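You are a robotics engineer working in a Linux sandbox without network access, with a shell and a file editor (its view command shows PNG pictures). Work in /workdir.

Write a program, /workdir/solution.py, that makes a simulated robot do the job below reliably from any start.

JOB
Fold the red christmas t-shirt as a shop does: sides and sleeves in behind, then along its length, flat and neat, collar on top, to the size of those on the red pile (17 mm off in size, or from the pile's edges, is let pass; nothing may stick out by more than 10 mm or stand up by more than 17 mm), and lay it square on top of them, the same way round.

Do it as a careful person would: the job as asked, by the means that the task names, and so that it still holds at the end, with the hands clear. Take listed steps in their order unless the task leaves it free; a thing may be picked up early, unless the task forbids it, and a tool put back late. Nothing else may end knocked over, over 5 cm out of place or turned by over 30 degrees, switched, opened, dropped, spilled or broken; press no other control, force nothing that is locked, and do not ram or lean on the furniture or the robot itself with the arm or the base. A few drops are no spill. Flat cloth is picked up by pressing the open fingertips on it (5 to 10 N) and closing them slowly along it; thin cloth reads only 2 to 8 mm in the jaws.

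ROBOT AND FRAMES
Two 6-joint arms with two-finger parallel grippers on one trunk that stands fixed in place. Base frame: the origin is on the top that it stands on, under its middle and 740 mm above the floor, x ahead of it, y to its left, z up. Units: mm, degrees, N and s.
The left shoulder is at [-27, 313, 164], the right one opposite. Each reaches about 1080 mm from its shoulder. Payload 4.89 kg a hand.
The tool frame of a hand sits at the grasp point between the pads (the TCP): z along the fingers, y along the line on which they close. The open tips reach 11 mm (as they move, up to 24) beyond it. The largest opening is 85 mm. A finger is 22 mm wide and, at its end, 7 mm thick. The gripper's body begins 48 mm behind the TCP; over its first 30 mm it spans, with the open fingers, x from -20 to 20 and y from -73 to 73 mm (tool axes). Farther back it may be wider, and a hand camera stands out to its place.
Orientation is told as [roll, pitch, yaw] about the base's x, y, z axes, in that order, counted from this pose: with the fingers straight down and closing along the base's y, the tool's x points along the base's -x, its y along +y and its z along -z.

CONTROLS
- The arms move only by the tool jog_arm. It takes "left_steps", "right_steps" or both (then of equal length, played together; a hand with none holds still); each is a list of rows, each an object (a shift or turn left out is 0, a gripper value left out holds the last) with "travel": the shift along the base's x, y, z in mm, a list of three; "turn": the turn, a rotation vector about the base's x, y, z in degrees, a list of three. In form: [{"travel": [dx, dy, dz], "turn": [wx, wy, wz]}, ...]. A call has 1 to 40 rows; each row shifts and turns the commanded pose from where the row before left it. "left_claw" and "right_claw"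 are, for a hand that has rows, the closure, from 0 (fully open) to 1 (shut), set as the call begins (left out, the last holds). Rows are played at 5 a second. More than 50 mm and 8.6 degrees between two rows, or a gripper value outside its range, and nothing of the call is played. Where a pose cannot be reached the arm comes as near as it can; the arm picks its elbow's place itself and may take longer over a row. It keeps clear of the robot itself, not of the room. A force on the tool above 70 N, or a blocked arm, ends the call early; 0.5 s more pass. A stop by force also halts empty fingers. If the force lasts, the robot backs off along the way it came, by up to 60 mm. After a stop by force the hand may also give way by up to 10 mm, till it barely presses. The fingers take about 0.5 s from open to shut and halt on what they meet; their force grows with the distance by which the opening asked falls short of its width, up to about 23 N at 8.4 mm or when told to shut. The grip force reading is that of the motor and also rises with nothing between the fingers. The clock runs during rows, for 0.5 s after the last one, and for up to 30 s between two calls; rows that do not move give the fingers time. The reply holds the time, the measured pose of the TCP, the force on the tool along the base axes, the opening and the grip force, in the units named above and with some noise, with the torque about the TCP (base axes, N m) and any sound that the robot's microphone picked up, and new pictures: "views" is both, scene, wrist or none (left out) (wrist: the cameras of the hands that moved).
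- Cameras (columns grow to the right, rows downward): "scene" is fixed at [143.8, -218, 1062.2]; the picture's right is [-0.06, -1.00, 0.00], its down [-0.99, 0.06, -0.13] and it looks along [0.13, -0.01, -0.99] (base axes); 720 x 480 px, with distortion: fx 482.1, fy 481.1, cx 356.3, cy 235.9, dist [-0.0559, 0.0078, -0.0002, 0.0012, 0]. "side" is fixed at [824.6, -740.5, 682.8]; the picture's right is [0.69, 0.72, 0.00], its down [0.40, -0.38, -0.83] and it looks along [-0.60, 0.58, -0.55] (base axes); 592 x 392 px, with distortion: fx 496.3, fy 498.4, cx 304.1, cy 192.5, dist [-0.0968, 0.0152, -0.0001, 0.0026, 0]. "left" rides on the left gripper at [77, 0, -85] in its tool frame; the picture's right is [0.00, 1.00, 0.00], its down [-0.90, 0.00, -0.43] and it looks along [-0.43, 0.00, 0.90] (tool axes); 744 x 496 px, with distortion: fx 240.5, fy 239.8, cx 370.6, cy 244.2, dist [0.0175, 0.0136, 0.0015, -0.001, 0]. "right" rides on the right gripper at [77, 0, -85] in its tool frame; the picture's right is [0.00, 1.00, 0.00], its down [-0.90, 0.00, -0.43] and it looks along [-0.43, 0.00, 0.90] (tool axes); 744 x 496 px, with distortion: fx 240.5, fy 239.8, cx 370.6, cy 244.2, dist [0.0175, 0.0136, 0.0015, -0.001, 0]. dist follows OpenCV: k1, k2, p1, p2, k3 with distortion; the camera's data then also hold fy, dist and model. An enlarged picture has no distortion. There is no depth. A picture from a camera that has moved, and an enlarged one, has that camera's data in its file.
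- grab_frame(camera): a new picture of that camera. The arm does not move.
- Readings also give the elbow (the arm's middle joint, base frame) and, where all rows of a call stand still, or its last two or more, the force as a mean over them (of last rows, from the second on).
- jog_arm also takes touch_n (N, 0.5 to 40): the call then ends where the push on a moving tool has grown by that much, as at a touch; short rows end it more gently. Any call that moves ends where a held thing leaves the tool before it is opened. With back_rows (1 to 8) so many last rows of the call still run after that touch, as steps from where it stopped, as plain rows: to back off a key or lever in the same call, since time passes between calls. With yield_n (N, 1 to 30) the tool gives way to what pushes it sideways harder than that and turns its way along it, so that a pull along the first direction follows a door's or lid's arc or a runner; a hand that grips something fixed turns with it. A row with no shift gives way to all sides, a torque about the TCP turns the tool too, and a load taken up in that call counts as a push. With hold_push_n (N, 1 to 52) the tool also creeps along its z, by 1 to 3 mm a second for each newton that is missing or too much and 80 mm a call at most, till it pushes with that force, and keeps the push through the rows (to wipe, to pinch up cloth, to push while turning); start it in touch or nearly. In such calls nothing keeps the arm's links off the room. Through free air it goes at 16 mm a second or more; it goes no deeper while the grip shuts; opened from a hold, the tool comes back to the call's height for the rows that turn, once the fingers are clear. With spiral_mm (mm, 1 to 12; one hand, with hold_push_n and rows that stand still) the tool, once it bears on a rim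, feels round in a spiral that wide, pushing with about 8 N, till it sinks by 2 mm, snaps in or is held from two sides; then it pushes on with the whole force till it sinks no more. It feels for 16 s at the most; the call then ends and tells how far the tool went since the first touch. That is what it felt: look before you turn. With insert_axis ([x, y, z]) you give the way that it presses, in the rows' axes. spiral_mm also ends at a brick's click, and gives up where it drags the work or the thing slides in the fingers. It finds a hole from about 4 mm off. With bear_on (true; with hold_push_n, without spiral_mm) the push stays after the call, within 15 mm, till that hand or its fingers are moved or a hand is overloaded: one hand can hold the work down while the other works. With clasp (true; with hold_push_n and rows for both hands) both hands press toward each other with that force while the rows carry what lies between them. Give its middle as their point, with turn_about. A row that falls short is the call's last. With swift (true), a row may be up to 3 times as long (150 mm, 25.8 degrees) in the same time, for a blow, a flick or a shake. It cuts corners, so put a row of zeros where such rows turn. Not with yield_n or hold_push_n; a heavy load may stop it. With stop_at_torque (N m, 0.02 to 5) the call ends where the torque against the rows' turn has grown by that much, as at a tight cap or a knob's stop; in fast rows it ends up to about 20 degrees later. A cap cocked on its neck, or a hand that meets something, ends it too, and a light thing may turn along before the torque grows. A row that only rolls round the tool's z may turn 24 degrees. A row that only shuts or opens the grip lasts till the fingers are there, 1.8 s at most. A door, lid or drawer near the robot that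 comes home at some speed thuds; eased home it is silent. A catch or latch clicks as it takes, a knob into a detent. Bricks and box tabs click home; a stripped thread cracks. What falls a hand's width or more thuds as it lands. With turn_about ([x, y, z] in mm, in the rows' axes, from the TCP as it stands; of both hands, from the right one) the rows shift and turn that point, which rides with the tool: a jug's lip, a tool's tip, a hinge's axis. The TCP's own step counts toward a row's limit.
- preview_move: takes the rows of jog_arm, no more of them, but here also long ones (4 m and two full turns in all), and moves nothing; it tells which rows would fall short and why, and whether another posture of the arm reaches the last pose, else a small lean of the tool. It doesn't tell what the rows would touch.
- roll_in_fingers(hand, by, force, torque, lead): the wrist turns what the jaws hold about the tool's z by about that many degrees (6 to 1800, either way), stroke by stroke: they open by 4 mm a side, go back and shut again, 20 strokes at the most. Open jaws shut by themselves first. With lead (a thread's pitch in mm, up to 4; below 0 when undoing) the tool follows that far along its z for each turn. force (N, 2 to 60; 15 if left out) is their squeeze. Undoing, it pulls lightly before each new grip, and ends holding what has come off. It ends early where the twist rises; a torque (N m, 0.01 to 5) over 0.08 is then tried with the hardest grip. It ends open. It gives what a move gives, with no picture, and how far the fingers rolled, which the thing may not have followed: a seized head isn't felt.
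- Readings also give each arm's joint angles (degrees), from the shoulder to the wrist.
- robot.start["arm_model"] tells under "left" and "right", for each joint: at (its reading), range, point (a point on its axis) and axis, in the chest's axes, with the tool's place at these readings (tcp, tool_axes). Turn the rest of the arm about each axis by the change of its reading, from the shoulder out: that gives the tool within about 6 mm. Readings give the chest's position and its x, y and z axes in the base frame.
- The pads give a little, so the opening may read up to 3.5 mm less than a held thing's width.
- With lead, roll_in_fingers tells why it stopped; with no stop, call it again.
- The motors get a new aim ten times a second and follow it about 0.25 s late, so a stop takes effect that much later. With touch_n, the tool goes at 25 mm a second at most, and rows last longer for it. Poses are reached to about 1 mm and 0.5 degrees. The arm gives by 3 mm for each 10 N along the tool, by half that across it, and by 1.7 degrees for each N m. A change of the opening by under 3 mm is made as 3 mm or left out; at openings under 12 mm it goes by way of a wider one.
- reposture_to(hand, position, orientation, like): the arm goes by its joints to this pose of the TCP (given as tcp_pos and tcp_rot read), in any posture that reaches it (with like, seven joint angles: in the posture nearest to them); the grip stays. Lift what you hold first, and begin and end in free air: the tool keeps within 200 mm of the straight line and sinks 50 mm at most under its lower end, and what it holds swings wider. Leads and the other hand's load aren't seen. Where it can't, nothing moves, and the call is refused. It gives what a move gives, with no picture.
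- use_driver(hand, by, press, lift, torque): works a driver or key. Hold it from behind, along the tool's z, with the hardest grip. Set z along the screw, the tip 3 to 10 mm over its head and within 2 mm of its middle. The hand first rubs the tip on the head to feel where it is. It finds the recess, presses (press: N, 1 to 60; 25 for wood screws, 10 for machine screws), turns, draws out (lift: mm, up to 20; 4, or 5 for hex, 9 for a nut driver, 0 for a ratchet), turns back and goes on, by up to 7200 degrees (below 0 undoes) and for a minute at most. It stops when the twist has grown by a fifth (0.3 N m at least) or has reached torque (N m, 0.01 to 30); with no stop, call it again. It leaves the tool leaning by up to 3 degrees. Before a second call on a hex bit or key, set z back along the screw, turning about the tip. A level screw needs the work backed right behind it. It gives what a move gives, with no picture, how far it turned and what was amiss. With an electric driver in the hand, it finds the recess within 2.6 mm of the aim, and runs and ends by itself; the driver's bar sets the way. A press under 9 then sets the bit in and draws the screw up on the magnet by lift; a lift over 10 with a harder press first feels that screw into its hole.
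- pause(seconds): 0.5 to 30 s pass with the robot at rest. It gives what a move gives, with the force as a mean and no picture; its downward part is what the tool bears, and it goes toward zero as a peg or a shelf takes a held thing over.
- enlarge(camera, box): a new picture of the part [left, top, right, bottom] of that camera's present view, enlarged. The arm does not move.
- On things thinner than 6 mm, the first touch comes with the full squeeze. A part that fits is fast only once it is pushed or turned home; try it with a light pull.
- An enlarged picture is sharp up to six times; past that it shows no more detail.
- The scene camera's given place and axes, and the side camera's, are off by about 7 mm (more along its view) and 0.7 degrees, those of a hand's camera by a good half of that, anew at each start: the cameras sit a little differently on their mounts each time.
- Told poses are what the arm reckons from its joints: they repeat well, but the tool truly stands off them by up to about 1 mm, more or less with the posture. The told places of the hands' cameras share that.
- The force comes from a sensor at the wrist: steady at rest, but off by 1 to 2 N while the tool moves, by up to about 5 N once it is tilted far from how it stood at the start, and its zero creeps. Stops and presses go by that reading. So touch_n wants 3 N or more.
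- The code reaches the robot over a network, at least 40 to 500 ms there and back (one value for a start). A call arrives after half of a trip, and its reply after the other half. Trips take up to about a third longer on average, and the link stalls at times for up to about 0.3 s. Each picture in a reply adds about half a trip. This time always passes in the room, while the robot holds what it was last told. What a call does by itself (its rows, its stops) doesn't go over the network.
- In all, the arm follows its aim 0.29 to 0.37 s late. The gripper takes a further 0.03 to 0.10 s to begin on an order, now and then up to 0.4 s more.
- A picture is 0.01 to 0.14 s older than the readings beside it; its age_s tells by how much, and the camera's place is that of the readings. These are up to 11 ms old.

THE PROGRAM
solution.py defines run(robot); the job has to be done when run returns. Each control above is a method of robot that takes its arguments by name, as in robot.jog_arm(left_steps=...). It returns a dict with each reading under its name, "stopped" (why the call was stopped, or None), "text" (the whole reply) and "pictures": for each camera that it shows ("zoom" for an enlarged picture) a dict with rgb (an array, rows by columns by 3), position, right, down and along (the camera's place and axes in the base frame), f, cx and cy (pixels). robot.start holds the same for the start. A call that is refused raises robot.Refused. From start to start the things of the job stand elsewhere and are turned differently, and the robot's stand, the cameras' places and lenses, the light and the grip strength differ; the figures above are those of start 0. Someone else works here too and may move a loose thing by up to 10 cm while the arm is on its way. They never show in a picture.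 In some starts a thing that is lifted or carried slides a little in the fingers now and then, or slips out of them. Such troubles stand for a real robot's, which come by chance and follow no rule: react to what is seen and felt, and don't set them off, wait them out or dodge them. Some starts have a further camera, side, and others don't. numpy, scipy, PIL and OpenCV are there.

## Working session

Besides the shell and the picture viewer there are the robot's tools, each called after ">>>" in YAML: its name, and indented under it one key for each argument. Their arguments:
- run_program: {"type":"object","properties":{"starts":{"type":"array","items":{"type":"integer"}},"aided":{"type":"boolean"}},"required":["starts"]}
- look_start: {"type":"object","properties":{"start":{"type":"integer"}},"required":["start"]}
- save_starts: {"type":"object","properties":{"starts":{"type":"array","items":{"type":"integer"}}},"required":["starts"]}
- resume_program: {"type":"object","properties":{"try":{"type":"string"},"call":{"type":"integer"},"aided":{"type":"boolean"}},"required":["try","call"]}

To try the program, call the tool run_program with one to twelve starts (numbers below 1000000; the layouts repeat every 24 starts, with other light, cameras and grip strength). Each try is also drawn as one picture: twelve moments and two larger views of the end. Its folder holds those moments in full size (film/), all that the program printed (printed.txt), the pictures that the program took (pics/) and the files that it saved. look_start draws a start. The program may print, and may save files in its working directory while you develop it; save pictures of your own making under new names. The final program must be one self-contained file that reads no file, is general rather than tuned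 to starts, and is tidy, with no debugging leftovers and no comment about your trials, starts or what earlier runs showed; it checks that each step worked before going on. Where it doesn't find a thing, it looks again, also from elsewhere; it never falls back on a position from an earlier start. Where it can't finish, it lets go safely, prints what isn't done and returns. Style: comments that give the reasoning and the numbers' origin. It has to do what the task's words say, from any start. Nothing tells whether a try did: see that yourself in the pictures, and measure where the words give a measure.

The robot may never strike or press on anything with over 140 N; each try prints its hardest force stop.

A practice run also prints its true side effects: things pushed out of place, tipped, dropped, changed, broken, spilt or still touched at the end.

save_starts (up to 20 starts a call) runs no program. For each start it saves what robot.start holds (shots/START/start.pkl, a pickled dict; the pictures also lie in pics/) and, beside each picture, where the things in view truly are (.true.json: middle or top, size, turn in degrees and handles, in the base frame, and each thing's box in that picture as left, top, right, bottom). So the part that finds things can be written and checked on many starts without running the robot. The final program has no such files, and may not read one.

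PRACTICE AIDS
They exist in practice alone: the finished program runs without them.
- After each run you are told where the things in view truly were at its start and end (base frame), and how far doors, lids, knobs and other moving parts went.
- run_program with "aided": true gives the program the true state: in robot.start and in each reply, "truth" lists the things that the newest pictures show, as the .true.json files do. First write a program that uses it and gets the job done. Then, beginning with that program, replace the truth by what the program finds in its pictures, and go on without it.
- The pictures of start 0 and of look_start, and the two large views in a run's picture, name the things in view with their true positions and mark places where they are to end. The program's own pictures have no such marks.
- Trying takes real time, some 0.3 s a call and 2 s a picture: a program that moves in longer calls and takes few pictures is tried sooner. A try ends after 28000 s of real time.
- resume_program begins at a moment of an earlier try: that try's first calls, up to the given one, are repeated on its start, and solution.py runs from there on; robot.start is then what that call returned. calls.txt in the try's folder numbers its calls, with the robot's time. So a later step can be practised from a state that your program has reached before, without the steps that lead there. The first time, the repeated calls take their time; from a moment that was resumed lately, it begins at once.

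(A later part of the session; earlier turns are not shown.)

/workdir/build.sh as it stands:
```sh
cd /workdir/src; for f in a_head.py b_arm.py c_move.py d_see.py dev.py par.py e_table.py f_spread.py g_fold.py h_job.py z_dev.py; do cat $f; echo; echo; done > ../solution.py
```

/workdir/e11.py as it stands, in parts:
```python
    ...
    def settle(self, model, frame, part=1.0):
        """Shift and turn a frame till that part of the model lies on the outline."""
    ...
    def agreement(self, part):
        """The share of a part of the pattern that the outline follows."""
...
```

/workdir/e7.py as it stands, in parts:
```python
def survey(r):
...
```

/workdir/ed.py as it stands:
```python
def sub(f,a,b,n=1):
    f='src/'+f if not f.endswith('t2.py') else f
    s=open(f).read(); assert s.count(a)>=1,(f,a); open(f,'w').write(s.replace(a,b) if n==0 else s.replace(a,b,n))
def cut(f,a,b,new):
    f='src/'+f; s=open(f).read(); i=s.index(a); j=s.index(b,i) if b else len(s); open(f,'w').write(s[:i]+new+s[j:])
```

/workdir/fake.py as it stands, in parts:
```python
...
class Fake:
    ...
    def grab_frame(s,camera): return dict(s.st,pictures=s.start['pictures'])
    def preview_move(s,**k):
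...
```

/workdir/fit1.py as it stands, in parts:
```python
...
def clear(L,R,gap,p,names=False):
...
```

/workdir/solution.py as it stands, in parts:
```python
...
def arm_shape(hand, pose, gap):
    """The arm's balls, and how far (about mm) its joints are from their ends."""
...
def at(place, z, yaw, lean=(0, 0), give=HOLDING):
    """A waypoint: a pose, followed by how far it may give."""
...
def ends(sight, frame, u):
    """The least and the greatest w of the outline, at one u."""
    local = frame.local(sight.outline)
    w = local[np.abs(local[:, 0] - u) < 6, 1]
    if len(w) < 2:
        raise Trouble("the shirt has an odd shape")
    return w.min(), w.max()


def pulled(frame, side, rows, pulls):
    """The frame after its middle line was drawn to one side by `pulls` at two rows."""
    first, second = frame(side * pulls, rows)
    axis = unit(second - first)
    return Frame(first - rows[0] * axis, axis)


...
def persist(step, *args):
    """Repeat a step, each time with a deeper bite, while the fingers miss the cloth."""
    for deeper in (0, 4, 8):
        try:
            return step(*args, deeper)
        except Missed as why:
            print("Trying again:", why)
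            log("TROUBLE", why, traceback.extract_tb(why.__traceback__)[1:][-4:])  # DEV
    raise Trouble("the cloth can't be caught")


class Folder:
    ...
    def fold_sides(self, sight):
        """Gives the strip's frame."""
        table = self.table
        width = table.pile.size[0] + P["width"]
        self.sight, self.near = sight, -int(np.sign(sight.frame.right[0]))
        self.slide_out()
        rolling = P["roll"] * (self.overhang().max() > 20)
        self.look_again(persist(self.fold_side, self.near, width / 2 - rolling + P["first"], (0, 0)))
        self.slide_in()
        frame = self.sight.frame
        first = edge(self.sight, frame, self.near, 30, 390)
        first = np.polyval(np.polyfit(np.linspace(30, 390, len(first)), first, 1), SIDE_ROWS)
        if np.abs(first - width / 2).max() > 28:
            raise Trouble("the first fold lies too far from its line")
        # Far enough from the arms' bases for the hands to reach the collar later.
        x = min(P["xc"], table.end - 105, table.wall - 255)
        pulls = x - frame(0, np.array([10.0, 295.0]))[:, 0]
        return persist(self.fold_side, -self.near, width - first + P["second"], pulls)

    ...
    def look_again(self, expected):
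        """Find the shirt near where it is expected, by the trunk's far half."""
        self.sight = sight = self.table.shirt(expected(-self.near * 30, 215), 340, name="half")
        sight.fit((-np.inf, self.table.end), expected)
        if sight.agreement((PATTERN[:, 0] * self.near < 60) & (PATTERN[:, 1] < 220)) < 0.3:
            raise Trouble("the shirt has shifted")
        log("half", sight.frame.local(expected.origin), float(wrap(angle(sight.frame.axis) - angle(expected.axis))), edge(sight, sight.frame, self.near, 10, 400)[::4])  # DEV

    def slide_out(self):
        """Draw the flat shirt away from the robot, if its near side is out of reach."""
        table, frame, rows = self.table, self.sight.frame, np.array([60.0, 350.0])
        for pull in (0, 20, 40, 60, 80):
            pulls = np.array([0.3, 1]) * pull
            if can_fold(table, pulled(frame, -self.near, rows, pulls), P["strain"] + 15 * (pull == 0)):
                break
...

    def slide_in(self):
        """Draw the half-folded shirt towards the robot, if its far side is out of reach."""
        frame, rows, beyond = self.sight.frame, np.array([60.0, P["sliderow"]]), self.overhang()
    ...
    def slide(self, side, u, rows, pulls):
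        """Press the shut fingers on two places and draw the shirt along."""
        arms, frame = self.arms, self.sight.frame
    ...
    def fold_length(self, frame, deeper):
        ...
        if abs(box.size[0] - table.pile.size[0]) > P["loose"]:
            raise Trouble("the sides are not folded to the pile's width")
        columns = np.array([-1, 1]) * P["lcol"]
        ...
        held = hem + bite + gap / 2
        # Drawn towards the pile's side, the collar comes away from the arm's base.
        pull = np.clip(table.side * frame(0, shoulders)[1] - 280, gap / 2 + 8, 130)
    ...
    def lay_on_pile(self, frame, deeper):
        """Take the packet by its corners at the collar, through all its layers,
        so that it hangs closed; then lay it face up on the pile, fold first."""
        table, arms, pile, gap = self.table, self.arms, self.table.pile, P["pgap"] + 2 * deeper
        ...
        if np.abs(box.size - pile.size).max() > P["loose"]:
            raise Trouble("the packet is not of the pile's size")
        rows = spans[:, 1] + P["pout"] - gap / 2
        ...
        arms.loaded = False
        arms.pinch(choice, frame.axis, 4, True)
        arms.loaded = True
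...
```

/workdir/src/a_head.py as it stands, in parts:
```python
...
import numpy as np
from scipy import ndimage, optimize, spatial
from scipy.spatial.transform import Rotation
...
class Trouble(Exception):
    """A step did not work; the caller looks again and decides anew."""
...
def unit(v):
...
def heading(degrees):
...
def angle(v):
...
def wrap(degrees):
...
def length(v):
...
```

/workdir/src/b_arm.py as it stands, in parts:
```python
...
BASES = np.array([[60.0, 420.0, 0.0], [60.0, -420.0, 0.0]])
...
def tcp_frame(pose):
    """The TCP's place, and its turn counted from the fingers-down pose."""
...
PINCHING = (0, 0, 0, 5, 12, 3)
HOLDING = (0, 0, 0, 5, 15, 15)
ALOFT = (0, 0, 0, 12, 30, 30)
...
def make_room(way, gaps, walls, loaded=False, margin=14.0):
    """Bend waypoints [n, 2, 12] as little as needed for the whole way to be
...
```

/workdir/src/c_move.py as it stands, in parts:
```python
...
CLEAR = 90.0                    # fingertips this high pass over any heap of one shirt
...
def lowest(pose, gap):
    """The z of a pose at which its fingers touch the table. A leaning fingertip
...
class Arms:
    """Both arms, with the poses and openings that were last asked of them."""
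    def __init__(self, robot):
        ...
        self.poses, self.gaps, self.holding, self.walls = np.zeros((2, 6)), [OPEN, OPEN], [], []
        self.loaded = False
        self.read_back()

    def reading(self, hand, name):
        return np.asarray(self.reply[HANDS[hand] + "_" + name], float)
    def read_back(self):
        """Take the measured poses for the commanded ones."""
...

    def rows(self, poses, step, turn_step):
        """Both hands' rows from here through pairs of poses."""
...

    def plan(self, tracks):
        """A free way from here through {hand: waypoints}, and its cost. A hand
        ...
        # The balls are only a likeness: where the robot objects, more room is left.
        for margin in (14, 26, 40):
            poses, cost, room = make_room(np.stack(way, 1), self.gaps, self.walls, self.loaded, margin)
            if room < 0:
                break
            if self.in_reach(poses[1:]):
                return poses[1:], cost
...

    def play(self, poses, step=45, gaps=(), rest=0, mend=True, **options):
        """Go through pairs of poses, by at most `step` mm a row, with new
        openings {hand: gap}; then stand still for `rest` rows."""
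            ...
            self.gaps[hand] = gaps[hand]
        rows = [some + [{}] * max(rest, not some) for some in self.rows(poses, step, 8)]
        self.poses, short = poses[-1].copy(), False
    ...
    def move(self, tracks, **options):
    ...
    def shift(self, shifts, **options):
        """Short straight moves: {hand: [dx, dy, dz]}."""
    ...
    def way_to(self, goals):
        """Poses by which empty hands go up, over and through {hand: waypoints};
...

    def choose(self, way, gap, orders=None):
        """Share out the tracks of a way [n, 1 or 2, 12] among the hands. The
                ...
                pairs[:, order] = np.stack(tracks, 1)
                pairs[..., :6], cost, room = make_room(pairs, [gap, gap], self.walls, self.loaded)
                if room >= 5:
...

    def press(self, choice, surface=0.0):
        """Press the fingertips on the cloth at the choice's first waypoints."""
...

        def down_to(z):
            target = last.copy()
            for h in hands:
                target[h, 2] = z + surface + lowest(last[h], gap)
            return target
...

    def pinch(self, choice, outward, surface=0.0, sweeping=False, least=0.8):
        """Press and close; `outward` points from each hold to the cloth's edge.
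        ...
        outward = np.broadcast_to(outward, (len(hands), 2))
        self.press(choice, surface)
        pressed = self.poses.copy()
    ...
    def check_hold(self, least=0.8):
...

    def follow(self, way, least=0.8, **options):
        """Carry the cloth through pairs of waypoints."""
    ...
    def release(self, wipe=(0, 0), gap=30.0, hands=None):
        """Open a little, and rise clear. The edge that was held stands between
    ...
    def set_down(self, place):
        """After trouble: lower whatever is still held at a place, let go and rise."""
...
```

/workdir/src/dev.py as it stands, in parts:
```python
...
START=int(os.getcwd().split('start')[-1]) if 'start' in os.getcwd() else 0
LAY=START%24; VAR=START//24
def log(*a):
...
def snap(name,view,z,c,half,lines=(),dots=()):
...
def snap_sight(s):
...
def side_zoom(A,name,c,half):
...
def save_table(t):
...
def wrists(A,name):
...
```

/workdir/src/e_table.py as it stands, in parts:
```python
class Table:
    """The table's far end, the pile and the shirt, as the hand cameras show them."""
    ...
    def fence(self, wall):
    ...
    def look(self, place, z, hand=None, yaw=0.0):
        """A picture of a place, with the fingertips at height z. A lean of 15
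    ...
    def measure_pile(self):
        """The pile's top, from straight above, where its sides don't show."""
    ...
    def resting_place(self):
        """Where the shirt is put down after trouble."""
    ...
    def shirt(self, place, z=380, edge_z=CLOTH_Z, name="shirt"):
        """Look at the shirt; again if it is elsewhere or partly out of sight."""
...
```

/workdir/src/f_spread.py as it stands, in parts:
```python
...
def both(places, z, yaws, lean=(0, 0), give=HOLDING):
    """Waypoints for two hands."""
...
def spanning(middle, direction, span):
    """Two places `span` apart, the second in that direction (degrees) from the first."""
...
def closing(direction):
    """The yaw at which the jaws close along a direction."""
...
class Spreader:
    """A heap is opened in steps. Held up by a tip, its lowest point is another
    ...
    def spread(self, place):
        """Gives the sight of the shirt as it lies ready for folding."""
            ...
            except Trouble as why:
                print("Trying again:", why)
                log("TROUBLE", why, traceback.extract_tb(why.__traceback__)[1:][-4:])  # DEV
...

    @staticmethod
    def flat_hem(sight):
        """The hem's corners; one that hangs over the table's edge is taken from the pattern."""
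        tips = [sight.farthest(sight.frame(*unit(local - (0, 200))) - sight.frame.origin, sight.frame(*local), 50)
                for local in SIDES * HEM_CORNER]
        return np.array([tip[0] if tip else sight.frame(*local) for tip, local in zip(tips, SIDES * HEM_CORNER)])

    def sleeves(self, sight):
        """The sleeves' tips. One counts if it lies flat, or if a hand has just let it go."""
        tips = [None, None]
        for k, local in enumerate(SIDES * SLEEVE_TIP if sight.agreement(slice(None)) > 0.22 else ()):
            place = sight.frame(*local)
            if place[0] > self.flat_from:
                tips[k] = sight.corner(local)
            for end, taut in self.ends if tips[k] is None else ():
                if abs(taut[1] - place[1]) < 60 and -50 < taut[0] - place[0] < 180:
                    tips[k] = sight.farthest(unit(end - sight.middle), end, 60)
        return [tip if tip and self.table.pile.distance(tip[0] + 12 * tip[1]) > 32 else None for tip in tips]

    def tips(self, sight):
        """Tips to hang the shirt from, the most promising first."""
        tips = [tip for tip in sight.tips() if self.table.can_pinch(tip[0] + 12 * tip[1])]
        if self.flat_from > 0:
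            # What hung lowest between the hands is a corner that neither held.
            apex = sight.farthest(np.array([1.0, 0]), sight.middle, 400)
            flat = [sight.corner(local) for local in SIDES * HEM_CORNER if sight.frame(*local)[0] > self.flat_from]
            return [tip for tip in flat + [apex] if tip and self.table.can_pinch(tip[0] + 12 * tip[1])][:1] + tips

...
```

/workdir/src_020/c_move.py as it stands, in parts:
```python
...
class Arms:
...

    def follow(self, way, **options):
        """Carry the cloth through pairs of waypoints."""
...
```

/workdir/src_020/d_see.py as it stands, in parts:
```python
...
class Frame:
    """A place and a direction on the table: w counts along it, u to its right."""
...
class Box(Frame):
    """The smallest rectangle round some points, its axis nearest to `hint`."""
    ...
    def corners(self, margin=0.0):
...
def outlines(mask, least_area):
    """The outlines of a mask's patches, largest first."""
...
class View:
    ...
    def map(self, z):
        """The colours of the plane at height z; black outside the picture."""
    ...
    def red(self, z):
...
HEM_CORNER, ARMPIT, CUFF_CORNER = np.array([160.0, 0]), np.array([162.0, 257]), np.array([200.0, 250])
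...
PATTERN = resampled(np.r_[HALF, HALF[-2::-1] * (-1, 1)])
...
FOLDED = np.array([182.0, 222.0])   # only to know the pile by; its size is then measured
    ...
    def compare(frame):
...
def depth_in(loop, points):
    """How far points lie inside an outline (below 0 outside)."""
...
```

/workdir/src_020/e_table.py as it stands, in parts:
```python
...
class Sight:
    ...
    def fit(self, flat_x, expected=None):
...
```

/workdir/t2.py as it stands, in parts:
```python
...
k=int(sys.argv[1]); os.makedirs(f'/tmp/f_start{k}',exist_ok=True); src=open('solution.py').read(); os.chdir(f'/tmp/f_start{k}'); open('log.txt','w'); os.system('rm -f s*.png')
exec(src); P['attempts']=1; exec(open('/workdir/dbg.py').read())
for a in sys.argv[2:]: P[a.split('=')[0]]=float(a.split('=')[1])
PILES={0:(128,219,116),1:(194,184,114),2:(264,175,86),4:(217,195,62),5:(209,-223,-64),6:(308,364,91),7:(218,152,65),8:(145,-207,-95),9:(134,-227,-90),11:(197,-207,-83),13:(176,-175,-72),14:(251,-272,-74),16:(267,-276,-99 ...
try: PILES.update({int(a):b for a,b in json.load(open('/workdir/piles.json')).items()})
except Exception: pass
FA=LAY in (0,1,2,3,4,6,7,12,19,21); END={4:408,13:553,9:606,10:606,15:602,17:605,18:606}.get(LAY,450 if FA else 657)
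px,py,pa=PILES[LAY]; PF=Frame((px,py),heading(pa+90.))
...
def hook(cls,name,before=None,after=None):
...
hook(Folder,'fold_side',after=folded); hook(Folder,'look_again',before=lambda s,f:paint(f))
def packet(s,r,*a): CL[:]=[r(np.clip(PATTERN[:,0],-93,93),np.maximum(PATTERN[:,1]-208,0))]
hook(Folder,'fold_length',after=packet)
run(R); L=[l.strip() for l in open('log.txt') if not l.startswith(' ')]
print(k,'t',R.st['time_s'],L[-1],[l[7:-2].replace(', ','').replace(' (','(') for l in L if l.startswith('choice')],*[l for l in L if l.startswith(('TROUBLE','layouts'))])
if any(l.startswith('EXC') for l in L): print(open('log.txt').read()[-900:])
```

```bash
cd /workdir; cat > src/g_fold.py <<'EOF'
# ---------------------------------------------------------------------------
# Folding
# ---------------------------------------------------------------------------

def edge(sight, frame, side, rows):
    """How far from the frame's middle line the outline runs on one side (+1 or -1), at some w."""
    u, w = frame.local(sight.outline).T
    return np.array([np.max(side * u[np.abs(w - row) < 4], initial=0) for row in rows])


def ends(sight, frame, columns):
    """The least and the greatest w of the outline, at some u."""
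    u, w = frame.local(sight.outline).T
    crossings = [w[np.abs(u - column) < 6] for column in columns]
    if min(map(len, crossings)) < 2:
        raise Trouble("the shirt has an odd shape")
    return np.array([(some.min(), some.max()) for some in crossings]).T


def straight(rows, values):
    """The straight line through most of the values, as a function of w."""
    slope, offset = stats.theilslopes(values, rows, method="joint")[:2]
    return lambda w: offset + slope * np.asarray(w, float)


def pulled(frame, side, rows, pulls):
    """The frame after its middle line was drawn to one side by `pulls` at two rows."""
    first, second = frame(side * pulls, rows)
    axis = unit(second - first)
    return Frame(first - rows[0] * axis, axis)


# A side is held at the hem's corner and at the shoulder seam, a little beyond
# the trunk's width: the sleeve then hangs down outside and comes to lie on the flap.
SIDE_HOLDS = np.array([[HEM_CORNER[0] - 11, 10.0], [178.0, 361.0]])
SIDE_ROWS, SIDE_GAP = SIDE_HOLDS[:, 1], 30.0


def can_fold(table, frame, spare=0.0):
    """Whether the hands reach the near side of a shirt that lies there. A hand
    has to lean by 20 degrees at 180 mm from its base, and by more straight ahead of it."""
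    corner, seam = frame(*(SIDE_HOLDS * (-np.sign(frame.right[0]), 1)).T)
    base = table.place(*BASES[0, :2])
    return length(seam - base) > 180 + spare + 0.3 * max(abs(seam[1]) - 360, 0) and length(corner) > 125


def persist(step, *args):
    """Repeat a step, each time with a deeper bite, while the fingers miss the cloth."""
    for deeper in (0, 4, 8):
        try:
            return step(*args, deeper)
        except Missed as why:
            print("Trying again:", why)
            log("TROUBLE", why, traceback.extract_tb(why.__traceback__)[1:][-4:])  # DEV
    raise Trouble("the cloth can't be caught")


class Folder:
    """Folds the shirt that lies face down."""

    def __init__(self, table, sight):
        self.table, self.arms, self.sight = table, table.arms, sight
        self.near = -int(np.sign(sight.frame.right[0]))

    def fold_sides(self):
        """Gives the frame of the strip that is left."""
        table = self.table
        width = table.pile.size[0] + P["width"]
        self.slide_out()
        self.look_again(persist(self.fold_side, self.near, width / 2 + P["first"], (0, 0)))
        self.slide_in()
        frame, rows = self.sight.frame, np.arange(30, 390, 8.0)
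        first = straight(rows, edge(self.sight, frame, self.near, rows))(SIDE_ROWS)
        log("first", first)  # DEV
        if np.abs(first - width / 2).max() > 28:
            raise Trouble("the first fold lies too far from its line")
        # Far enough from the arms' bases for the hands to reach the collar later.
        x = min(345, table.end - 105, table.wall - 255)
        pulls = x - frame(0, np.array([10.0, 295.0]))[:, 0]
        return persist(self.fold_side, -self.near, width - first + P["second"], pulls)

    def look_again(self, expected):
        """Find the shirt near where it is expected, by the trunk's far half."""
        self.sight = sight = self.table.shirt(expected(-self.near * 30, 215), 340, name="half")
        sight.fit((-np.inf, self.table.end), [expected])
        if sight.agreement((PATTERN[:, 0] * self.near < 60) & (PATTERN[:, 1] < 220)) < 0.3:
            raise Trouble("the shirt has shifted")
        log("half", sight.frame.local(expected.origin), float(wrap(angle(sight.frame.axis) - angle(expected.axis))), edge(sight, sight.frame, self.near, np.arange(10, 400, 32)))  # DEV

    def slide_out(self):
        """Draw the flat shirt away from the robot, if its near side is out of reach."""
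        table, frame, rows = self.table, self.sight.frame, np.array([60.0, 350.0])
        if can_fold(table, frame, -12):
            return
        for pull in range(20, 100, 10):
            pulls = np.array([0.7, 1]) * pull
            if can_fold(table, pulled(frame, -self.near, rows, pulls)):
                break
        u = np.minimum(min(table.end - 20, table.wall - 70) - frame(0, rows)[:, 0] - pulls, 130)
        self.slide(-self.near, u, rows, pulls)

    def slide_in(self):
        """Draw the half-folded shirt towards the robot, if its far side is out of reach."""
        table, frame, rows = self.table, self.sight.frame, np.array([60.0, 310.0])
        beyond = frame(-self.near * (SIDE_HOLDS[:, 0] + 22), SIDE_ROWS)[:, 0] - min(table.end - 8, table.wall - 55)
        if beyond.max() > 8:
            # The collar's end may gain on the hem till the shirt lies square.
            pulls = np.maximum([max(beyond[0], beyond[1] - np.ptp(SIDE_ROWS) * max(frame.axis[0], 0)), beyond[1]], 10)
            u = np.minimum(edge(self.sight, frame, self.near, rows), table.pile.size[0] / 2) - 20
            self.slide(self.near, u, rows, np.interp(rows, SIDE_ROWS, pulls + 5))

    def slide(self, side, u, rows, pulls):
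        """Press the shut fingers on two places and draw the shirt along."""
        arms, frame = self.arms, self.sight.frame
        goal = pulled(frame, side, rows, pulls)
        yaw, turn = closing(frame.axis), wrap(angle(goal.axis) - angle(frame.axis))
        log("slide", side, pulls, u)  # DEV
        choice = arms.choose([both(frame(side * u, rows), 0, yaw, give=PINCHING),
                              both(goal(side * u, rows), 0, yaw + turn, give=PINCHING)], 0)
        arms.press(choice, 1)
        last = choice.way[-1].copy()
        last[:, 2] = arms.poses[:, 2] + [lowest(pose, 0) for pose in last] - [lowest(pose, 0) for pose in arms.poses]
        arms.move({h: [last[h]] for h in (0, 1)}, step=12)
        arms.shift({0: (0, 0, 50), 1: (0, 0, 50)})
        self.look_again(goal)

    def fold_side(self, side, lines, pulls, deeper):
        """Take one side, draw it out by `pulls` and turn it over, so that the
        fold's outside comes to u = lines. Gives the frame in which the shirt then lies."""
        if deeper:
            self.look_again(self.sight.frame)
        arms, sight, frame = self.arms, self.sight, self.sight.frame
        u = np.array([np.median(edge(sight, frame, side, row + np.array([-6, 2, 10]))) for row in SIDE_ROWS]) - 11
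        u = np.minimum(u - (deeper, 0), (np.inf, SIDE_HOLDS[1, 0]))
        u -= np.maximum(frame(side * u, SIDE_ROWS)[:, 0] - (self.table.end - 20), 0)
        # Closing drags the cloth outwards by most of the inner finger's way.
        goal = pulled(frame, side, SIDE_ROWS, np.maximum(pulls, (11, 8)))
        turn = wrap(angle(goal.axis) - angle(frame.axis))

        def choice_at(twist):
            # The jaws at the seam are twisted from across the shirt towards the seam's own line.
            jaws, rows = heading(np.array([0.0, -twist])), SIDE_ROWS - (0, deeper + twist / 9)
            held_u, held_w = (np.c_[u, rows] - SIDE_GAP / 2 * jaws).T
            yaw, flap = closing(frame(side * jaws[:, 0], jaws[:, 1]) - frame.origin), held_u - lines
            way = [both(frame(side * u, rows), 0, yaw, give=PINCHING), both(frame(side * (u + 4), held_w), 14, yaw)]
            # The flap rolls over in a low arc, drawn 6 mm longer to keep it smooth.
            way += [both(goal(side * (lines + out * flap - 5 * (out < -0.5)), held_w + (0, 6)),
                         z + up * np.minimum(0.8 * flap, 75), yaw + turn)
                    for out, z, up in ((1, 14, 0), (0.5, 10, 0.7), (-0.1, 10, 1), (-0.7, 12, 0.5), (-1, 9, 0))]
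            return arms.choose(way, SIDE_GAP)

        # A hand can lean only across its jaws' line, so near its base it needs that twist.
        choices = []
        for twist in (0, 25, 45, 60):
            with contextlib.suppress(Trouble):
                choices.append((choice_at(twist), twist))
                if choices[-1][0].cost < 4:
                    break
        if not choices:
            raise Trouble("a side of the shirt is out of reach")
        choice, twist = min(choices, key=lambda found: found[0].cost + found[1] / 15)
        log("side", side, twist, np.array(lines), u, np.array(pulls, float), goal.origin, float(angle(goal.axis)), choice.way[0, :, :6])  # DEV
        arms.pinch(choice, side * frame.right)
        arms.follow(choice.way[1:], step=25)
        arms.release(-35 * side * goal.right)
        return goal

    def fold_length(self, frame, deeper):
        """Lay the hem on the shoulders. Gives the frame of the packet (at its
        fold, towards the collar) and the w at which the hem then lies."""
        table, arms, gap, bite = self.table, self.arms, 34, 12 + deeper
        sight = table.shirt(frame(0, 215), 300, 6.0, "strip")
        snap_sight(sight)  # DEV
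        side_zoom(arms, "strip", frame(0, 290), 150)  # DEV
        box = Box(sight.outline, frame.axis)
        frame, rows = Frame(box(0, -box.size[1] / 2), box.axis), np.arange(14, 390, 8.0)
        left, right = (edge(sight, frame, side, rows) for side in (-1, 1))
        log("strip", box.size, left[::4], right[::4], ends(sight, frame, (-78, 78)))  # DEV
        if P["stop"] == "strip": raise Done  # DEV
        if abs(box.size[0] - table.pile.size[0]) > P["loose"]:
            raise Trouble("the sides are not folded to the pile's width")
        # The strip may be a little bent; the collar's half gives the packet its line.
        hem_middle = frame(np.median((right - left)[:5]) / 2, 0)
        frame = pulled(frame, 1, rows[[0, -1]], straight(rows[22:], (right - left)[22:] / 2)(rows[[0, -1]]))
        columns = np.array([-68.0, 68.0])
        grasps = frame.local(hem_middle)[0] + columns
        held = ends(sight, frame, grasps)[0] + bite + gap / 2
        shoulders, model = ends(sight, frame, (-75, 75))[1].mean(), frame.local(sight.outline)
        # The edge in the jaws curls back, so the hem ends where the fingers land. That is near
        # enough to the shoulders to be caught with them, and as near as may be to
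        # where the packet gets the pile's length; the fold's roundness adds 7 mm to it.
        landing = 2 * (model[:, 1].max() + 7 - table.pile.size[1] - P["longer"]) - held.mean()
        landing = np.clip(landing, shoulders - 22, shoulders - P["lnear"])
        line = (held.mean() + landing) / 2
        flap = line - held
        # Drawn towards the pile's side, the collar comes away from the arm's base.
        pull = min(table.side * frame(0, shoulders)[1] - 250, table.side * frame(0, line)[1] - table.border - 75)
        pull = max(pull, gap / 2 + 8)
        low, yaw = table.top + 25 if pull > 40 else 25, closing(frame.axis)

        def arc(goal, points):
            return [both(goal(1.03 * columns, line + out * flap), z, yaw) for out, z in points]

        goal, descent = Frame(frame(0, -pull), frame.axis), ((0.8, 65), (1, 20))
        choice = arms.choose([both(frame(grasps, held - gap / 2), 0, yaw, give=PINCHING),
                              both(frame(grasps, held - gap / 2 + 4), low, yaw)]
                             + arc(goal, ((-1 + 0.002 * low, low), (-0.4, 115), (0.3, 115), *descent)), gap)
        arms.pinch(choice, -frame.axis, 2)
        arms.follow(choice.way[1:-2], step=30, rest=1)
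        # Half way over, the hand camera shows where the pull has left the collar.
        collar = table.sight(table.view(int(table.side < 0)), 6.0, goal(0, 370))
        last = choice.way[-2:].copy()
        if collar:
            part = model[:, 1] > shoulders - 90
            found = collar.settle(model, goal, part)
            share = (collar.compare(model, found)[2][part] < 6).mean()
            snap("arc", collar.view, 6.0, goal(0, 300), 200, [goal(*model.T)], [(p, (0, 255, 0)) for p in found(*model[part].T)])  # DEV
            log("arc", pull, landing, shoulders, share, goal.local(found(0, 400)), float(wrap(angle(found.axis) - angle(goal.axis))))  # DEV
            if share > 0.4:
                last[..., :2], goal = found(*np.moveaxis(goal.local(last[..., :2]), -1, 0)), found
        arms.follow(last, step=30)
        arms.release(P["lwipe"] * goal.axis)
        return Frame(goal(0, line - 7), goal.axis), landing - line + 7


class Stacker:
    """Lays the folded packet on the pile."""

    def __init__(self, table):
        self.table, self.arms = table, table.arms
        self.size = self.collar = self.hem = None

    def lay(self, frame, hem, deeper):
        """Measure the packet where it was folded, and turn it over on to the pile."""
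        table = self.table
        sight = table.shirt(frame(0, 115), 250, 14.0, "packet")
        snap_sight(sight)  # DEV
        side_zoom(self.arms, "packet", frame(0, 115), 150)  # DEV
        box = Box(sight.outline, frame.axis)
        frame = Frame(box(0, -box.size[1] / 2), box.axis)
        self.size, self.hem = box.size, hem
        self.collar = ends(sight, frame, self.columns())[1]
        log("packet", box.size, self.collar, hem, *(edge(sight, frame, s, np.arange(10, 200, 32)) for s in (-1, 1)))  # DEV
        if P["stop"] == "packet": raise Done  # DEV
        if np.abs(box.size - table.pile.size).max() > P["loose"]:
            raise Trouble("the packet is not of the pile's size")
        self.carry(frame, 0, -1, deeper)
        self.collar = self.collar[::-1]

    def columns(self):
        return np.array([-1, 1]) * (self.size[0] / 2 - 17)

    def way(self, frame, surface, face, deeper):
        """The hands' way from a packet that lies face up (1) or down (-1), and their opening."""
        table, pile, columns = self.table, self.table.pile, self.columns()
        # One finger stands 8 mm off the packet's end, the other well inside both its halves.
        held = np.minimum(self.collar, self.hem - 8) - 24 - deeper
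        gap = min((self.collar + 8 - held).max(), 80)
        hang, shut = held.mean(), held + (0 if P["sweep"] else gap / 2)
        goal = Frame(pile(0, -self.size[1] / 2), pile.axis)
        turn, yaw = wrap(angle(face * pile.axis) - angle(frame.axis)), closing(frame.axis)
        direction, span = angle(np.diff(frame(columns, held), axis=0)[0]), np.ptp(columns)
        over, high = frame(0, 60), table.top + hang + 50
        way = [both(frame(columns, held + gap / 2), 0, yaw, P["pol"] * frame.axis, PINCHING)]
        way += [both(frame(columns, w), z, yaw, give=give) for w, z, give in (
            (shut - 10, surface + 60, HOLDING), (held - 70, surface + 170, ALOFT), (held - hang + 60, high, ALOFT))]
        way += [both(spanning((over + goal(0, -10)) / 2, direction + turn / 2, span), high, yaw + turn / 2, give=ALOFT)]
        way += [both(goal(face * 1.03 * columns, held - hang + w), table.top + z, yaw + turn, give=ALOFT if z > 80 else HOLDING)
                for w, z in ((-P["drag"], hang + 45), (-P["drag"], hang - 5), (0.25 * hang, 0.8 * hang),
                             (0.7 * hang, 0.42 * hang), (hang + P["over"], P["endz"]))]
        return way, gap

    def carry(self, frame, surface, face, deeper):
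        """Take the packet by its corners at the collar, through all its layers,
        so that it hangs closed; then lay it face up on the pile, fold first."""
        arms = self.arms
        way, gap = self.way(frame, surface, face, deeper)
        choice = arms.choose(way, gap, loaded=True)
        # Both halves together read 6.5 mm or more, and 5.5 as they hang; one half reads under 4.5.
        arms.pinch(choice, frame.axis, surface + 4, P["sweep"], P["pleast"])
        arms.play(choice.way[1:4, :, :6], step=35, rest=2)
        wrists(arms, "lift")  # DEV
        arms.check_hold(P["hleast"])
        arms.play(choice.way[4:6, :, :6], step=35, rest=2)
        arms.check_hold(P["hleast"])
        arms.play(choice.way[6:, :, :6], step=25)
        arms.release(P["pwipe"] * self.table.pile.axis, P["prel"])

    def inspect(self):
        table, pile = self.table, self.table.pile
        view, z = table.look(pile.origin + (10, 0), 300), table.top + 12
        outline = max(outlines(view.red(z), 3000), key=lambda loop: depth_in(loop, pile.origin))
        local = pile.local(outline)
        excess = np.r_[-local.min(0), local.max(0)] - np.tile(pile.size / 2, 2)
        trees = [pile.local(tree) - pile.local(table.tree) for tree in view.trees(table.top + 22)]
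        log("inspect", excess, np.array(trees))  # DEV
        snap("final", view, table.top + 14, pile.origin, 160, [pile.corners(4)])  # DEV
        log_truth(table)  # DEV
        side_zoom(table.arms, "final", (*table.pile.origin, 50), 150)  # DEV
        return Box(outline, pile.axis), excess
EOF
cat > src/h_job.py <<'EOF'
# ---------------------------------------------------------------------------
# The job
# ---------------------------------------------------------------------------

def job(table, spreader, place):
    sight = spreader.spread(place)
    if P["stop"] == "flat": raise Done  # DEV
    folder, stacker = Folder(table, sight), Stacker(table)
    frame, hem = persist(folder.fold_length, folder.fold_sides())
    table.measure_pile()
    persist(stacker.lay, frame, hem)
    box, excess = stacker.inspect()
    if P["relay"] and excess.max() < 25:
        frame = Frame(box(0, -stacker.size[1] / 2), box.axis)
        persist(stacker.carry, frame, table.top, 1)
        stacker.inspect()


def run(robot):
    arms = Arms(robot)
    table = Table(arms)
    save_table(table)  # DEV
    spreader = Spreader(table)
    place = table.place(260, 110)
    for _ in range(P["attempts"]):
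        try:
            job(table, spreader, place)
            return
        except Trouble as why:
            print("Trouble:", why)
            log("TROUBLE", why, traceback.extract_tb(why.__traceback__)[1:][-4:])  # DEV
            place = table.resting_place()
            arms.set_down(place)
EOF
cat > src/par.py <<'EOF'
P=dict(lays=14,attempts=2,tmax=400,stop='',loose=45,hgap=28,hbite=8,width=3,first=-4,second=-7,longer=2,lnear=3,lwipe=50,
 sweep=1,pol=6,drag=10,over=8,endz=14,pwipe=60,prel=30,pleast=5.5,hleast=4.5,relay=1,survey=0)
VARS={}
P.update(VARS.get(START,{}))
EOF
cat >> src/dev.py <<'EOF'
def log_truth(table):
    T=table.arms.robot.grab_frame(camera="scene").get("truth") or []
    s=[t for t in T if 'christmas' in t['name']]; p=sorted([t for t in T if 'folded' in t['name']],key=lambda t:-t['centre'][2])
    if s and p:
        f=Frame(p[0]['centre'][:2],heading(p[0]['yaw']+90.)); c=f.local(np.array(s[0]['corners'],float)[:,:2])
        log("TRUTH corners",c,"thick",s[0]['top_z']-42,"neck",f.local(np.array(s[0]['neck'][:2],float)),"pile err",f.local(table.pile.origin),float(wrap(angle(table.pile.axis)-angle(f.axis))))
EOF
cat > src/z_dev.py <<'EOF'
_run=run
def run(robot):
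    t0=time.time(); c0=time.process_time()
    try:
        if P['survey']: survey(robot)
        else: _run(robot)
    except Done: pass
    except Exception as e: log('EXC',traceback.format_exc()[-900:]); print('EXC',str(e)[:150])
    log('real',time.time()-t0,time.process_time()-c0)
EOF
cat > e12.py <<'EOF'
from ed import *
sub('a_head.py','optimize, spatial','optimize, spatial, stats')
sub('c_move.py','''        self.loaded = False
        self.read_back()''','''        self.read_back()''')
sub('c_move.py','''        self.read_back()
        self.loaded = False
''','''        self.read_back()
''')
sub('c_move.py','self.walls, self.loaded, margin)','self.walls, False, margin)')
cut('c_move.py','    def rows(self','    def plan(','''    @staticmethod
    def rows(poses, step, turn_step):
        """Both hands' rows from the first pair of poses through the others."""
        rows, frames = [[], []], [tcp_frame(p) for p in poses[0]]
        for start, end in zip(poses, poses[1:]):
            change = end - start
            turn = np.abs(change[:, 3]) + length(change[:, 4:])
            count = int(np.ceil(max((length(change[:, :3]) + 0.45 * turn).max() / step, turn.max() / turn_step) - 0.01))
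            for k in range(1, count + 1):
                for hand in (0, 1):
                    place, rot = tcp_frame(start[hand] + change[hand] * k / count)
                    rows[hand].append({"travel": (place - frames[hand][0]).tolist(),
                                       "turn": (rot * frames[hand][1].inv()).as_rotvec(degrees=True).tolist()})
                    frames[hand] = place, rot
        return rows

    def in_reach(self, poses):
        """Whether the robot's own check passes the way from here too."""
        for coarse in (1, 1.5, 2, 3, 5):
            left, right = self.rows([self.poses, *poses], 45 * coarse, 10 * coarse)
            if len(left) <= 40:
                break
        text = self.robot.preview_move(left_steps=left, right_steps=right)["text"] if left else ""
        if "fall short" in text: log("    preview", len(left), text[:350])  # DEV
        return "fall short" not in text

''')
sub('c_move.py','self.rows(poses, step, 8)','self.rows([self.poses, *poses], step, 8)')
sub('c_move.py','def choose(self, way, gap, orders=None):','def choose(self, way, gap, orders=None, loaded=False, margin=14.0):')
sub('c_move.py','make_room(pairs, [gap, gap], self.walls, self.loaded)','make_room(pairs, [gap, gap], self.walls, loaded, margin)')
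sub('c_move.py','def follow(self, way, least=0.8, **options):','def follow(self, way, **options):')
sub('c_move.py','''**options)
        self.check_hold(least)''','''**options)
        self.check_hold()''')
# dry run hooks
sub('t2.py',"PILES={0:","PILES={3:(154,201,117),10:(119,-204,-63),12:(277,292,75),15:(131,-200,-81),17:(110,-215,-88),22:(126,-223,-105),0:")
sub('t2.py',"END={4:408,","END={3:454,12:453,22:658,4:408,")
sub('t2.py',"r(np.clip(PATTERN[:,0],-93,93)","r[0](np.clip(PATTERN[:,0],-93,93)")
sub('t2.py',"P['attempts']=1;","P['attempts']=1; P['pleast']=P['hleast']=1;")
sub('t2.py',"hook(Folder,'fold_length',after=packet)","hook(Folder,'fold_length',after=packet); hook(Stacker,'carry',after=lambda *a:CL.clear())")
sub('t2.py',"('TROUBLE','layouts')","('TROUBLE','layouts','slide','side')")
EOF
python3 e12.py; sh build.sh; sh dry.sh 0 20
```

```text
20 t 231.0 real 17.5 17.1 ['0.05 [0]', '0.0 [1]', '7.9 [10]', '15.5 [10]', '8.6 [10]', '6.6 [10]', '5.8 [10]', '0.47 [10]', '1.99 [01]', '24.9 [10]', '25.1 [01] '] layouts [330, -70.9] [330, -70.9] [0.17, 0.98] side -1 45 89.8 [150.4, 178] [0, 0] [319.2, -69] 79.5 [[216, 311, 0, -55, 10, -12], [184, -35, 0, -100, 0, 0]] side 1 0 [88.7, 88.1] [149.5, 178] [23.1, -29] [343.2, -73.4] 81.9 [[561, 253,
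0 t 274.1 real 21.3 21.0 ['1.55 [1]', '0.01 [0]', '11.6 [10]', '9.1 [01]', '7.9 [10]', '14.3 [01]', '7.8 [01]', '5.9 [01]', '5.3 [01]', '10.4 [01]', '0.9 [01]', '2.2 [01]', '54.0 [01]', '70.6 [10]'] layouts [270.5, 58.6] [360.5, 58.6] [0.11, -0.99] side 1 45 89.9 [148.6, 178] [0, 0] [348.2, 57.5] -83.3 [[213, 33, 0, 96, 0, 0], [221, -314, 0, 51, 10, 11]] slide 1 [115.9, 146.3] [69.2, 70.7] side -1
```

```bash
cd /workdir; cat > t16.py <<'EOF'
import sys,os,numpy as np
os.makedirs('/tmp/f_start0',exist_ok=True); src=open('solution.py').read(); os.chdir('/tmp/f_start0'); exec(src)
walls=[(np.array([1.0,0,0]),2000),(np.array([-1.0,0,0]),205.0)]
for sg,h in ((-1,1),(1,0)):
  for y in (300,330,360,390,420):
    row=[]
    for x in (150,170,190,210,230,250):
        best=None
        for rot in (0,25,45,60,75):
          for flip in (0,180,-180):
            yaw=-sg*(12-rot+90)+flip
            pair=[at((140,-sg*40),0,-sg*102,give=PINCHING),at((x,sg*y),0,yaw,give=PINCHING)]
            way=np.array([pair if h else pair[::-1]])
            if arm_shape(h,way[:,h,:6],30)[1][:,2].min()<-70: continue
            p,c,r=make_room(way,[30,30],walls)
            if r>5 and (best is None or c+rot/30<best[0]): best=c+rot/30,r,p[0,h],rot
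        if best is None: row.append('      -      '); continue
        c,r,p,rot=best; l=heading(p[3]+np.array([0,90]))@p[4:]
        row.append(f"d{np.hypot(x-60,y-420):3.0f} {abs(l[0]):2.0f}/{abs(l[1]):2.0f} t{rot:2d}")
    print(y,' | '.join(row))
  break
EOF
python3 t16.py; grep -h -A14 "^side" runs/019_start{2,8,9,14,20,13,7}/log.txt | grep -E "pinch/press" | awk 'NR%2==1' | cut -c1-140 | head -20
```

```text
300 d150 26/ 1 t25 | d163 21/ 1 t45 | d177 18/ 0 t45 | d192 15/ 0 t45 | d208 15/ 1 t25 | d225 11/ 1 t25
330 d127 29/ 0 t45 | d142 25/ 0 t60 | d158 22/ 0 t60 | d175 20/ 1 t45 | d192 17/ 1 t45 | d210 13/ 1 t45
360 d108 46/ 2 t75 | d125 30/ 1 t60 | d143 26/ 1 t60 | d162 22/ 1 t60 | d180 18/ 1 t60 | d199 15/ 1 t60
390       -       | d114 33/ 2 t75 | d133 28/ 0 t75 | d153 24/ 1 t75 | d173 20/ 0 t75 | d192 17/ 1 t60
420       -       | d110 44/ 8 t75 | d130 31/ 1 t75 | d150 26/ 1 t75 | d170 21/ 1 t75 | d190 17/ 1 t75
   pinch/press 255.5 | [207,-341,9,-76,24,-13] F[-1,0,4] 29.5/0 | [147,8,7,-71,-10,-18] F[0,-1,0] 30.2/0
   pinch/press 257.3 | [207,-341,7,-76,24,-13] F[0,1,6] 30.2/0 | [147,8,4,-71,-10,-18] F[0,-1,6] 30.2/0
   pinch/press 229.9 | [207,310,7,81,5,-27] F[1,2,12] 30.9/0 | [173,-42,-1,81,0,1] F[0,-1,8] 30.9/0
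   pinch/press 231.7 | [207,310,9,81,5,-27] F[0,1,8] 30.9/0 | [173,-42,0,81,0,1] F[0,-2,9] 30.9/0
   pinch/press 250.0 | [552,248,0,80,0,0] F[-1,0,8] 30.3/1 | [461,-93,-1,80,0,0] F[-1,-2,10] 30.9/1
   pinch/press 266.6 | [521,224,2,82,-6,-3] F[-1,1,6] 30.4/0 | [444,-121,-1,82,0,0] F[0,-1,6] 29.9/1
   pinch/press 243.7 | [560,216,-1,80,-1,0] F[-1,1,8] 30.4/1 | [467,-125,-1,80,0,0] F[-1,-1,8] 30.8/1
   pinch/press 209.4 | [565,250,0,81,-1,-1] F[0,0,3] 30.4/0 | [477,-92,-1,81,0,0] F[-1,-1,8] 30.8/1
   pinch/press 352.7 | [226,376,8,-102,18,18] F[-1,-1,6] 30.0/0 | [183,25,-1,-102,1,1] F[-1,-3,8] 30.4/1
   pinch/press 523.1 | [141,-49,-2,-76,0,-1] F[-2,2,8] 30.5/1 | [203,-396,10,106,27,-20] F[1,1,5] 30.5/0
   pinch/press 525.3 | [141,-49,-1,-76,0,-1] F[-2,2,6] 30.0/0 | [203,-396,8,106,27,-20] F[1,0,5] 31.1/0
```

```bash
cd /workdir; cat > e13.py <<'EOF'
from ed import *
sub('g_fold.py','''has to lean by 20 degrees at 180 mm from its base, and by more straight ahead of it."""''','''has to lean by 23 degrees at 160 mm from its base, and by more straight ahead of it."""''')
sub('g_fold.py','> 180 + spare','> 162 + spare')
cut('c_move.py','    def press(self','        def down_to','''    def approach(self, choice):
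        """Poses by which the hands come to the choice's first waypoints."""
        first, hands = choice.way[0], choice.hands
        goals = {h: [np.r_[first[h, :2], max(CLEAR, first[h, 2] + 60), first[h, 3:6], ALOFT], first[h]] for h in hands}
        for other in {0, 1} - set(hands) - set(self.holding):
            goals[other] = [first[other]] * 2
        for hand in hands:
            self.gaps[hand] = choice.gap
        return self.way_to(goals)

    def press(self, choice, thickness=0.0):
        """Press the fingertips on the cloth at the choice's first waypoints."""
        hands, gap = choice.hands, choice.gap
        *over, last = self.approach(choice)

''')
sub('c_move.py','target[h, 2] = z + surface + lowest(last[h], gap)','target[h, 2] += z + thickness + lowest(last[h], gap)')
sub('c_move.py','def pinch(self, choice, outward, surface=0.0,','def pinch(self, choice, outward, thickness=0.0,')
sub('c_move.py','self.press(choice, surface)','self.press(choice, thickness)')
sub('g_fold.py','both(frame(columns, held + gap / 2), 0, yaw','both(frame(columns, held + gap / 2), surface, yaw')
sub('g_fold.py','frame.axis, surface + 4,','frame.axis, 4,')
sub('g_fold.py','''        choice = arms.choose(way, gap, loaded=True)
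''','''        for margin in (14, 26, 40):
            choice = arms.choose(way, gap, loaded=True, margin=margin)
            if arms.in_reach([*arms.approach(choice), *choice.way[1:, :, :6]]):
                break
''')
EOF
python3 e13.py; cat > src/z_dev.py <<'EOF'
ENDS={3:454,12:453,22:658,4:408,13:553,9:606,10:616,15:602,17:612,18:606}
def survey(robot):
    arms=Arms(robot); t=Table.__new__(Table); t.arms=arms; t.mounts=np.zeros((2,6))
    p=sorted([q for q in robot.start['truth'] if 'folded' in q['name']],key=lambda q:-q['centre'][2])[0]
    f=Frame(p['centre'][:2],heading(p['yaw']+90.)); t.pile=Box(f(*(FOLDED/2*[[-1,-1],[1,-1],[1,1],[-1,1]]).T),f.axis); t.top=40.
    t.side=-np.sign(f.origin[1]); t.border=(t.side*t.pile.corners()[:,1]).max(); t.end=ENDS.get(LAY,450 if t.side<0 else 657); t.fence(2000. if t.side<0 else t.end-8.)
    log('PILE',LAY,p['centre'],p['yaw'])
    s=Stacker(t); s.size=np.array([185.,224]); s.collar=np.array([208.,208]); s.hem=205.
    frame=Frame(t.place(min(345,t.end-105,t.wall-255),max(t.border+68,40)),t.place(0,1))
    way,gap=s.way(frame,0,-1,0); way[0][:,2]=90; way[1][:,2]=100; good=None
    for margin in (14,20,26,40):
        try: c=arms.choose(way,gap,loaded=True,margin=margin)
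        except Trouble as e: log('M',margin,'none'); continue
        ap=arms.approach(c); ok=[arms.in_reach([*ap,*c.way[1:n,:,:6]]) for n in (10,)]
        log('M',margin,ok,c.cost,c.way[6,:,:6],c.way[9,:,:6])
        if margin==14: good=c
    c=good; arms.play(arms.approach(c))
    for n in range(1,10):
        arms.play(c.way[n:n+1,:,:6],gaps={0:6,1:6}); 
        off=[arms.reading(h,'tcp_pos')-tcp_frame(c.way[n,h,:6])[0] for h in (0,1)]; log('step',n,np.array(off))
        if n<9: arms.in_reach(c.way[n+1:,:,:6])
_run=run
def run(robot):
    t0=time.time(); c0=time.process_time()
    try:
        if P['survey']: survey(robot)
        else: _run(robot)
    except Done: pass
    except Exception as e: log('EXC',traceback.format_exc()[-900:]); print('EXC',str(e)[:150])
    log('real',time.time()-t0,time.process_time()-c0)
EOF
sed -i 's/survey=0/survey=1/' src/par.py; sh build.sh
```

```text
(no output)
```

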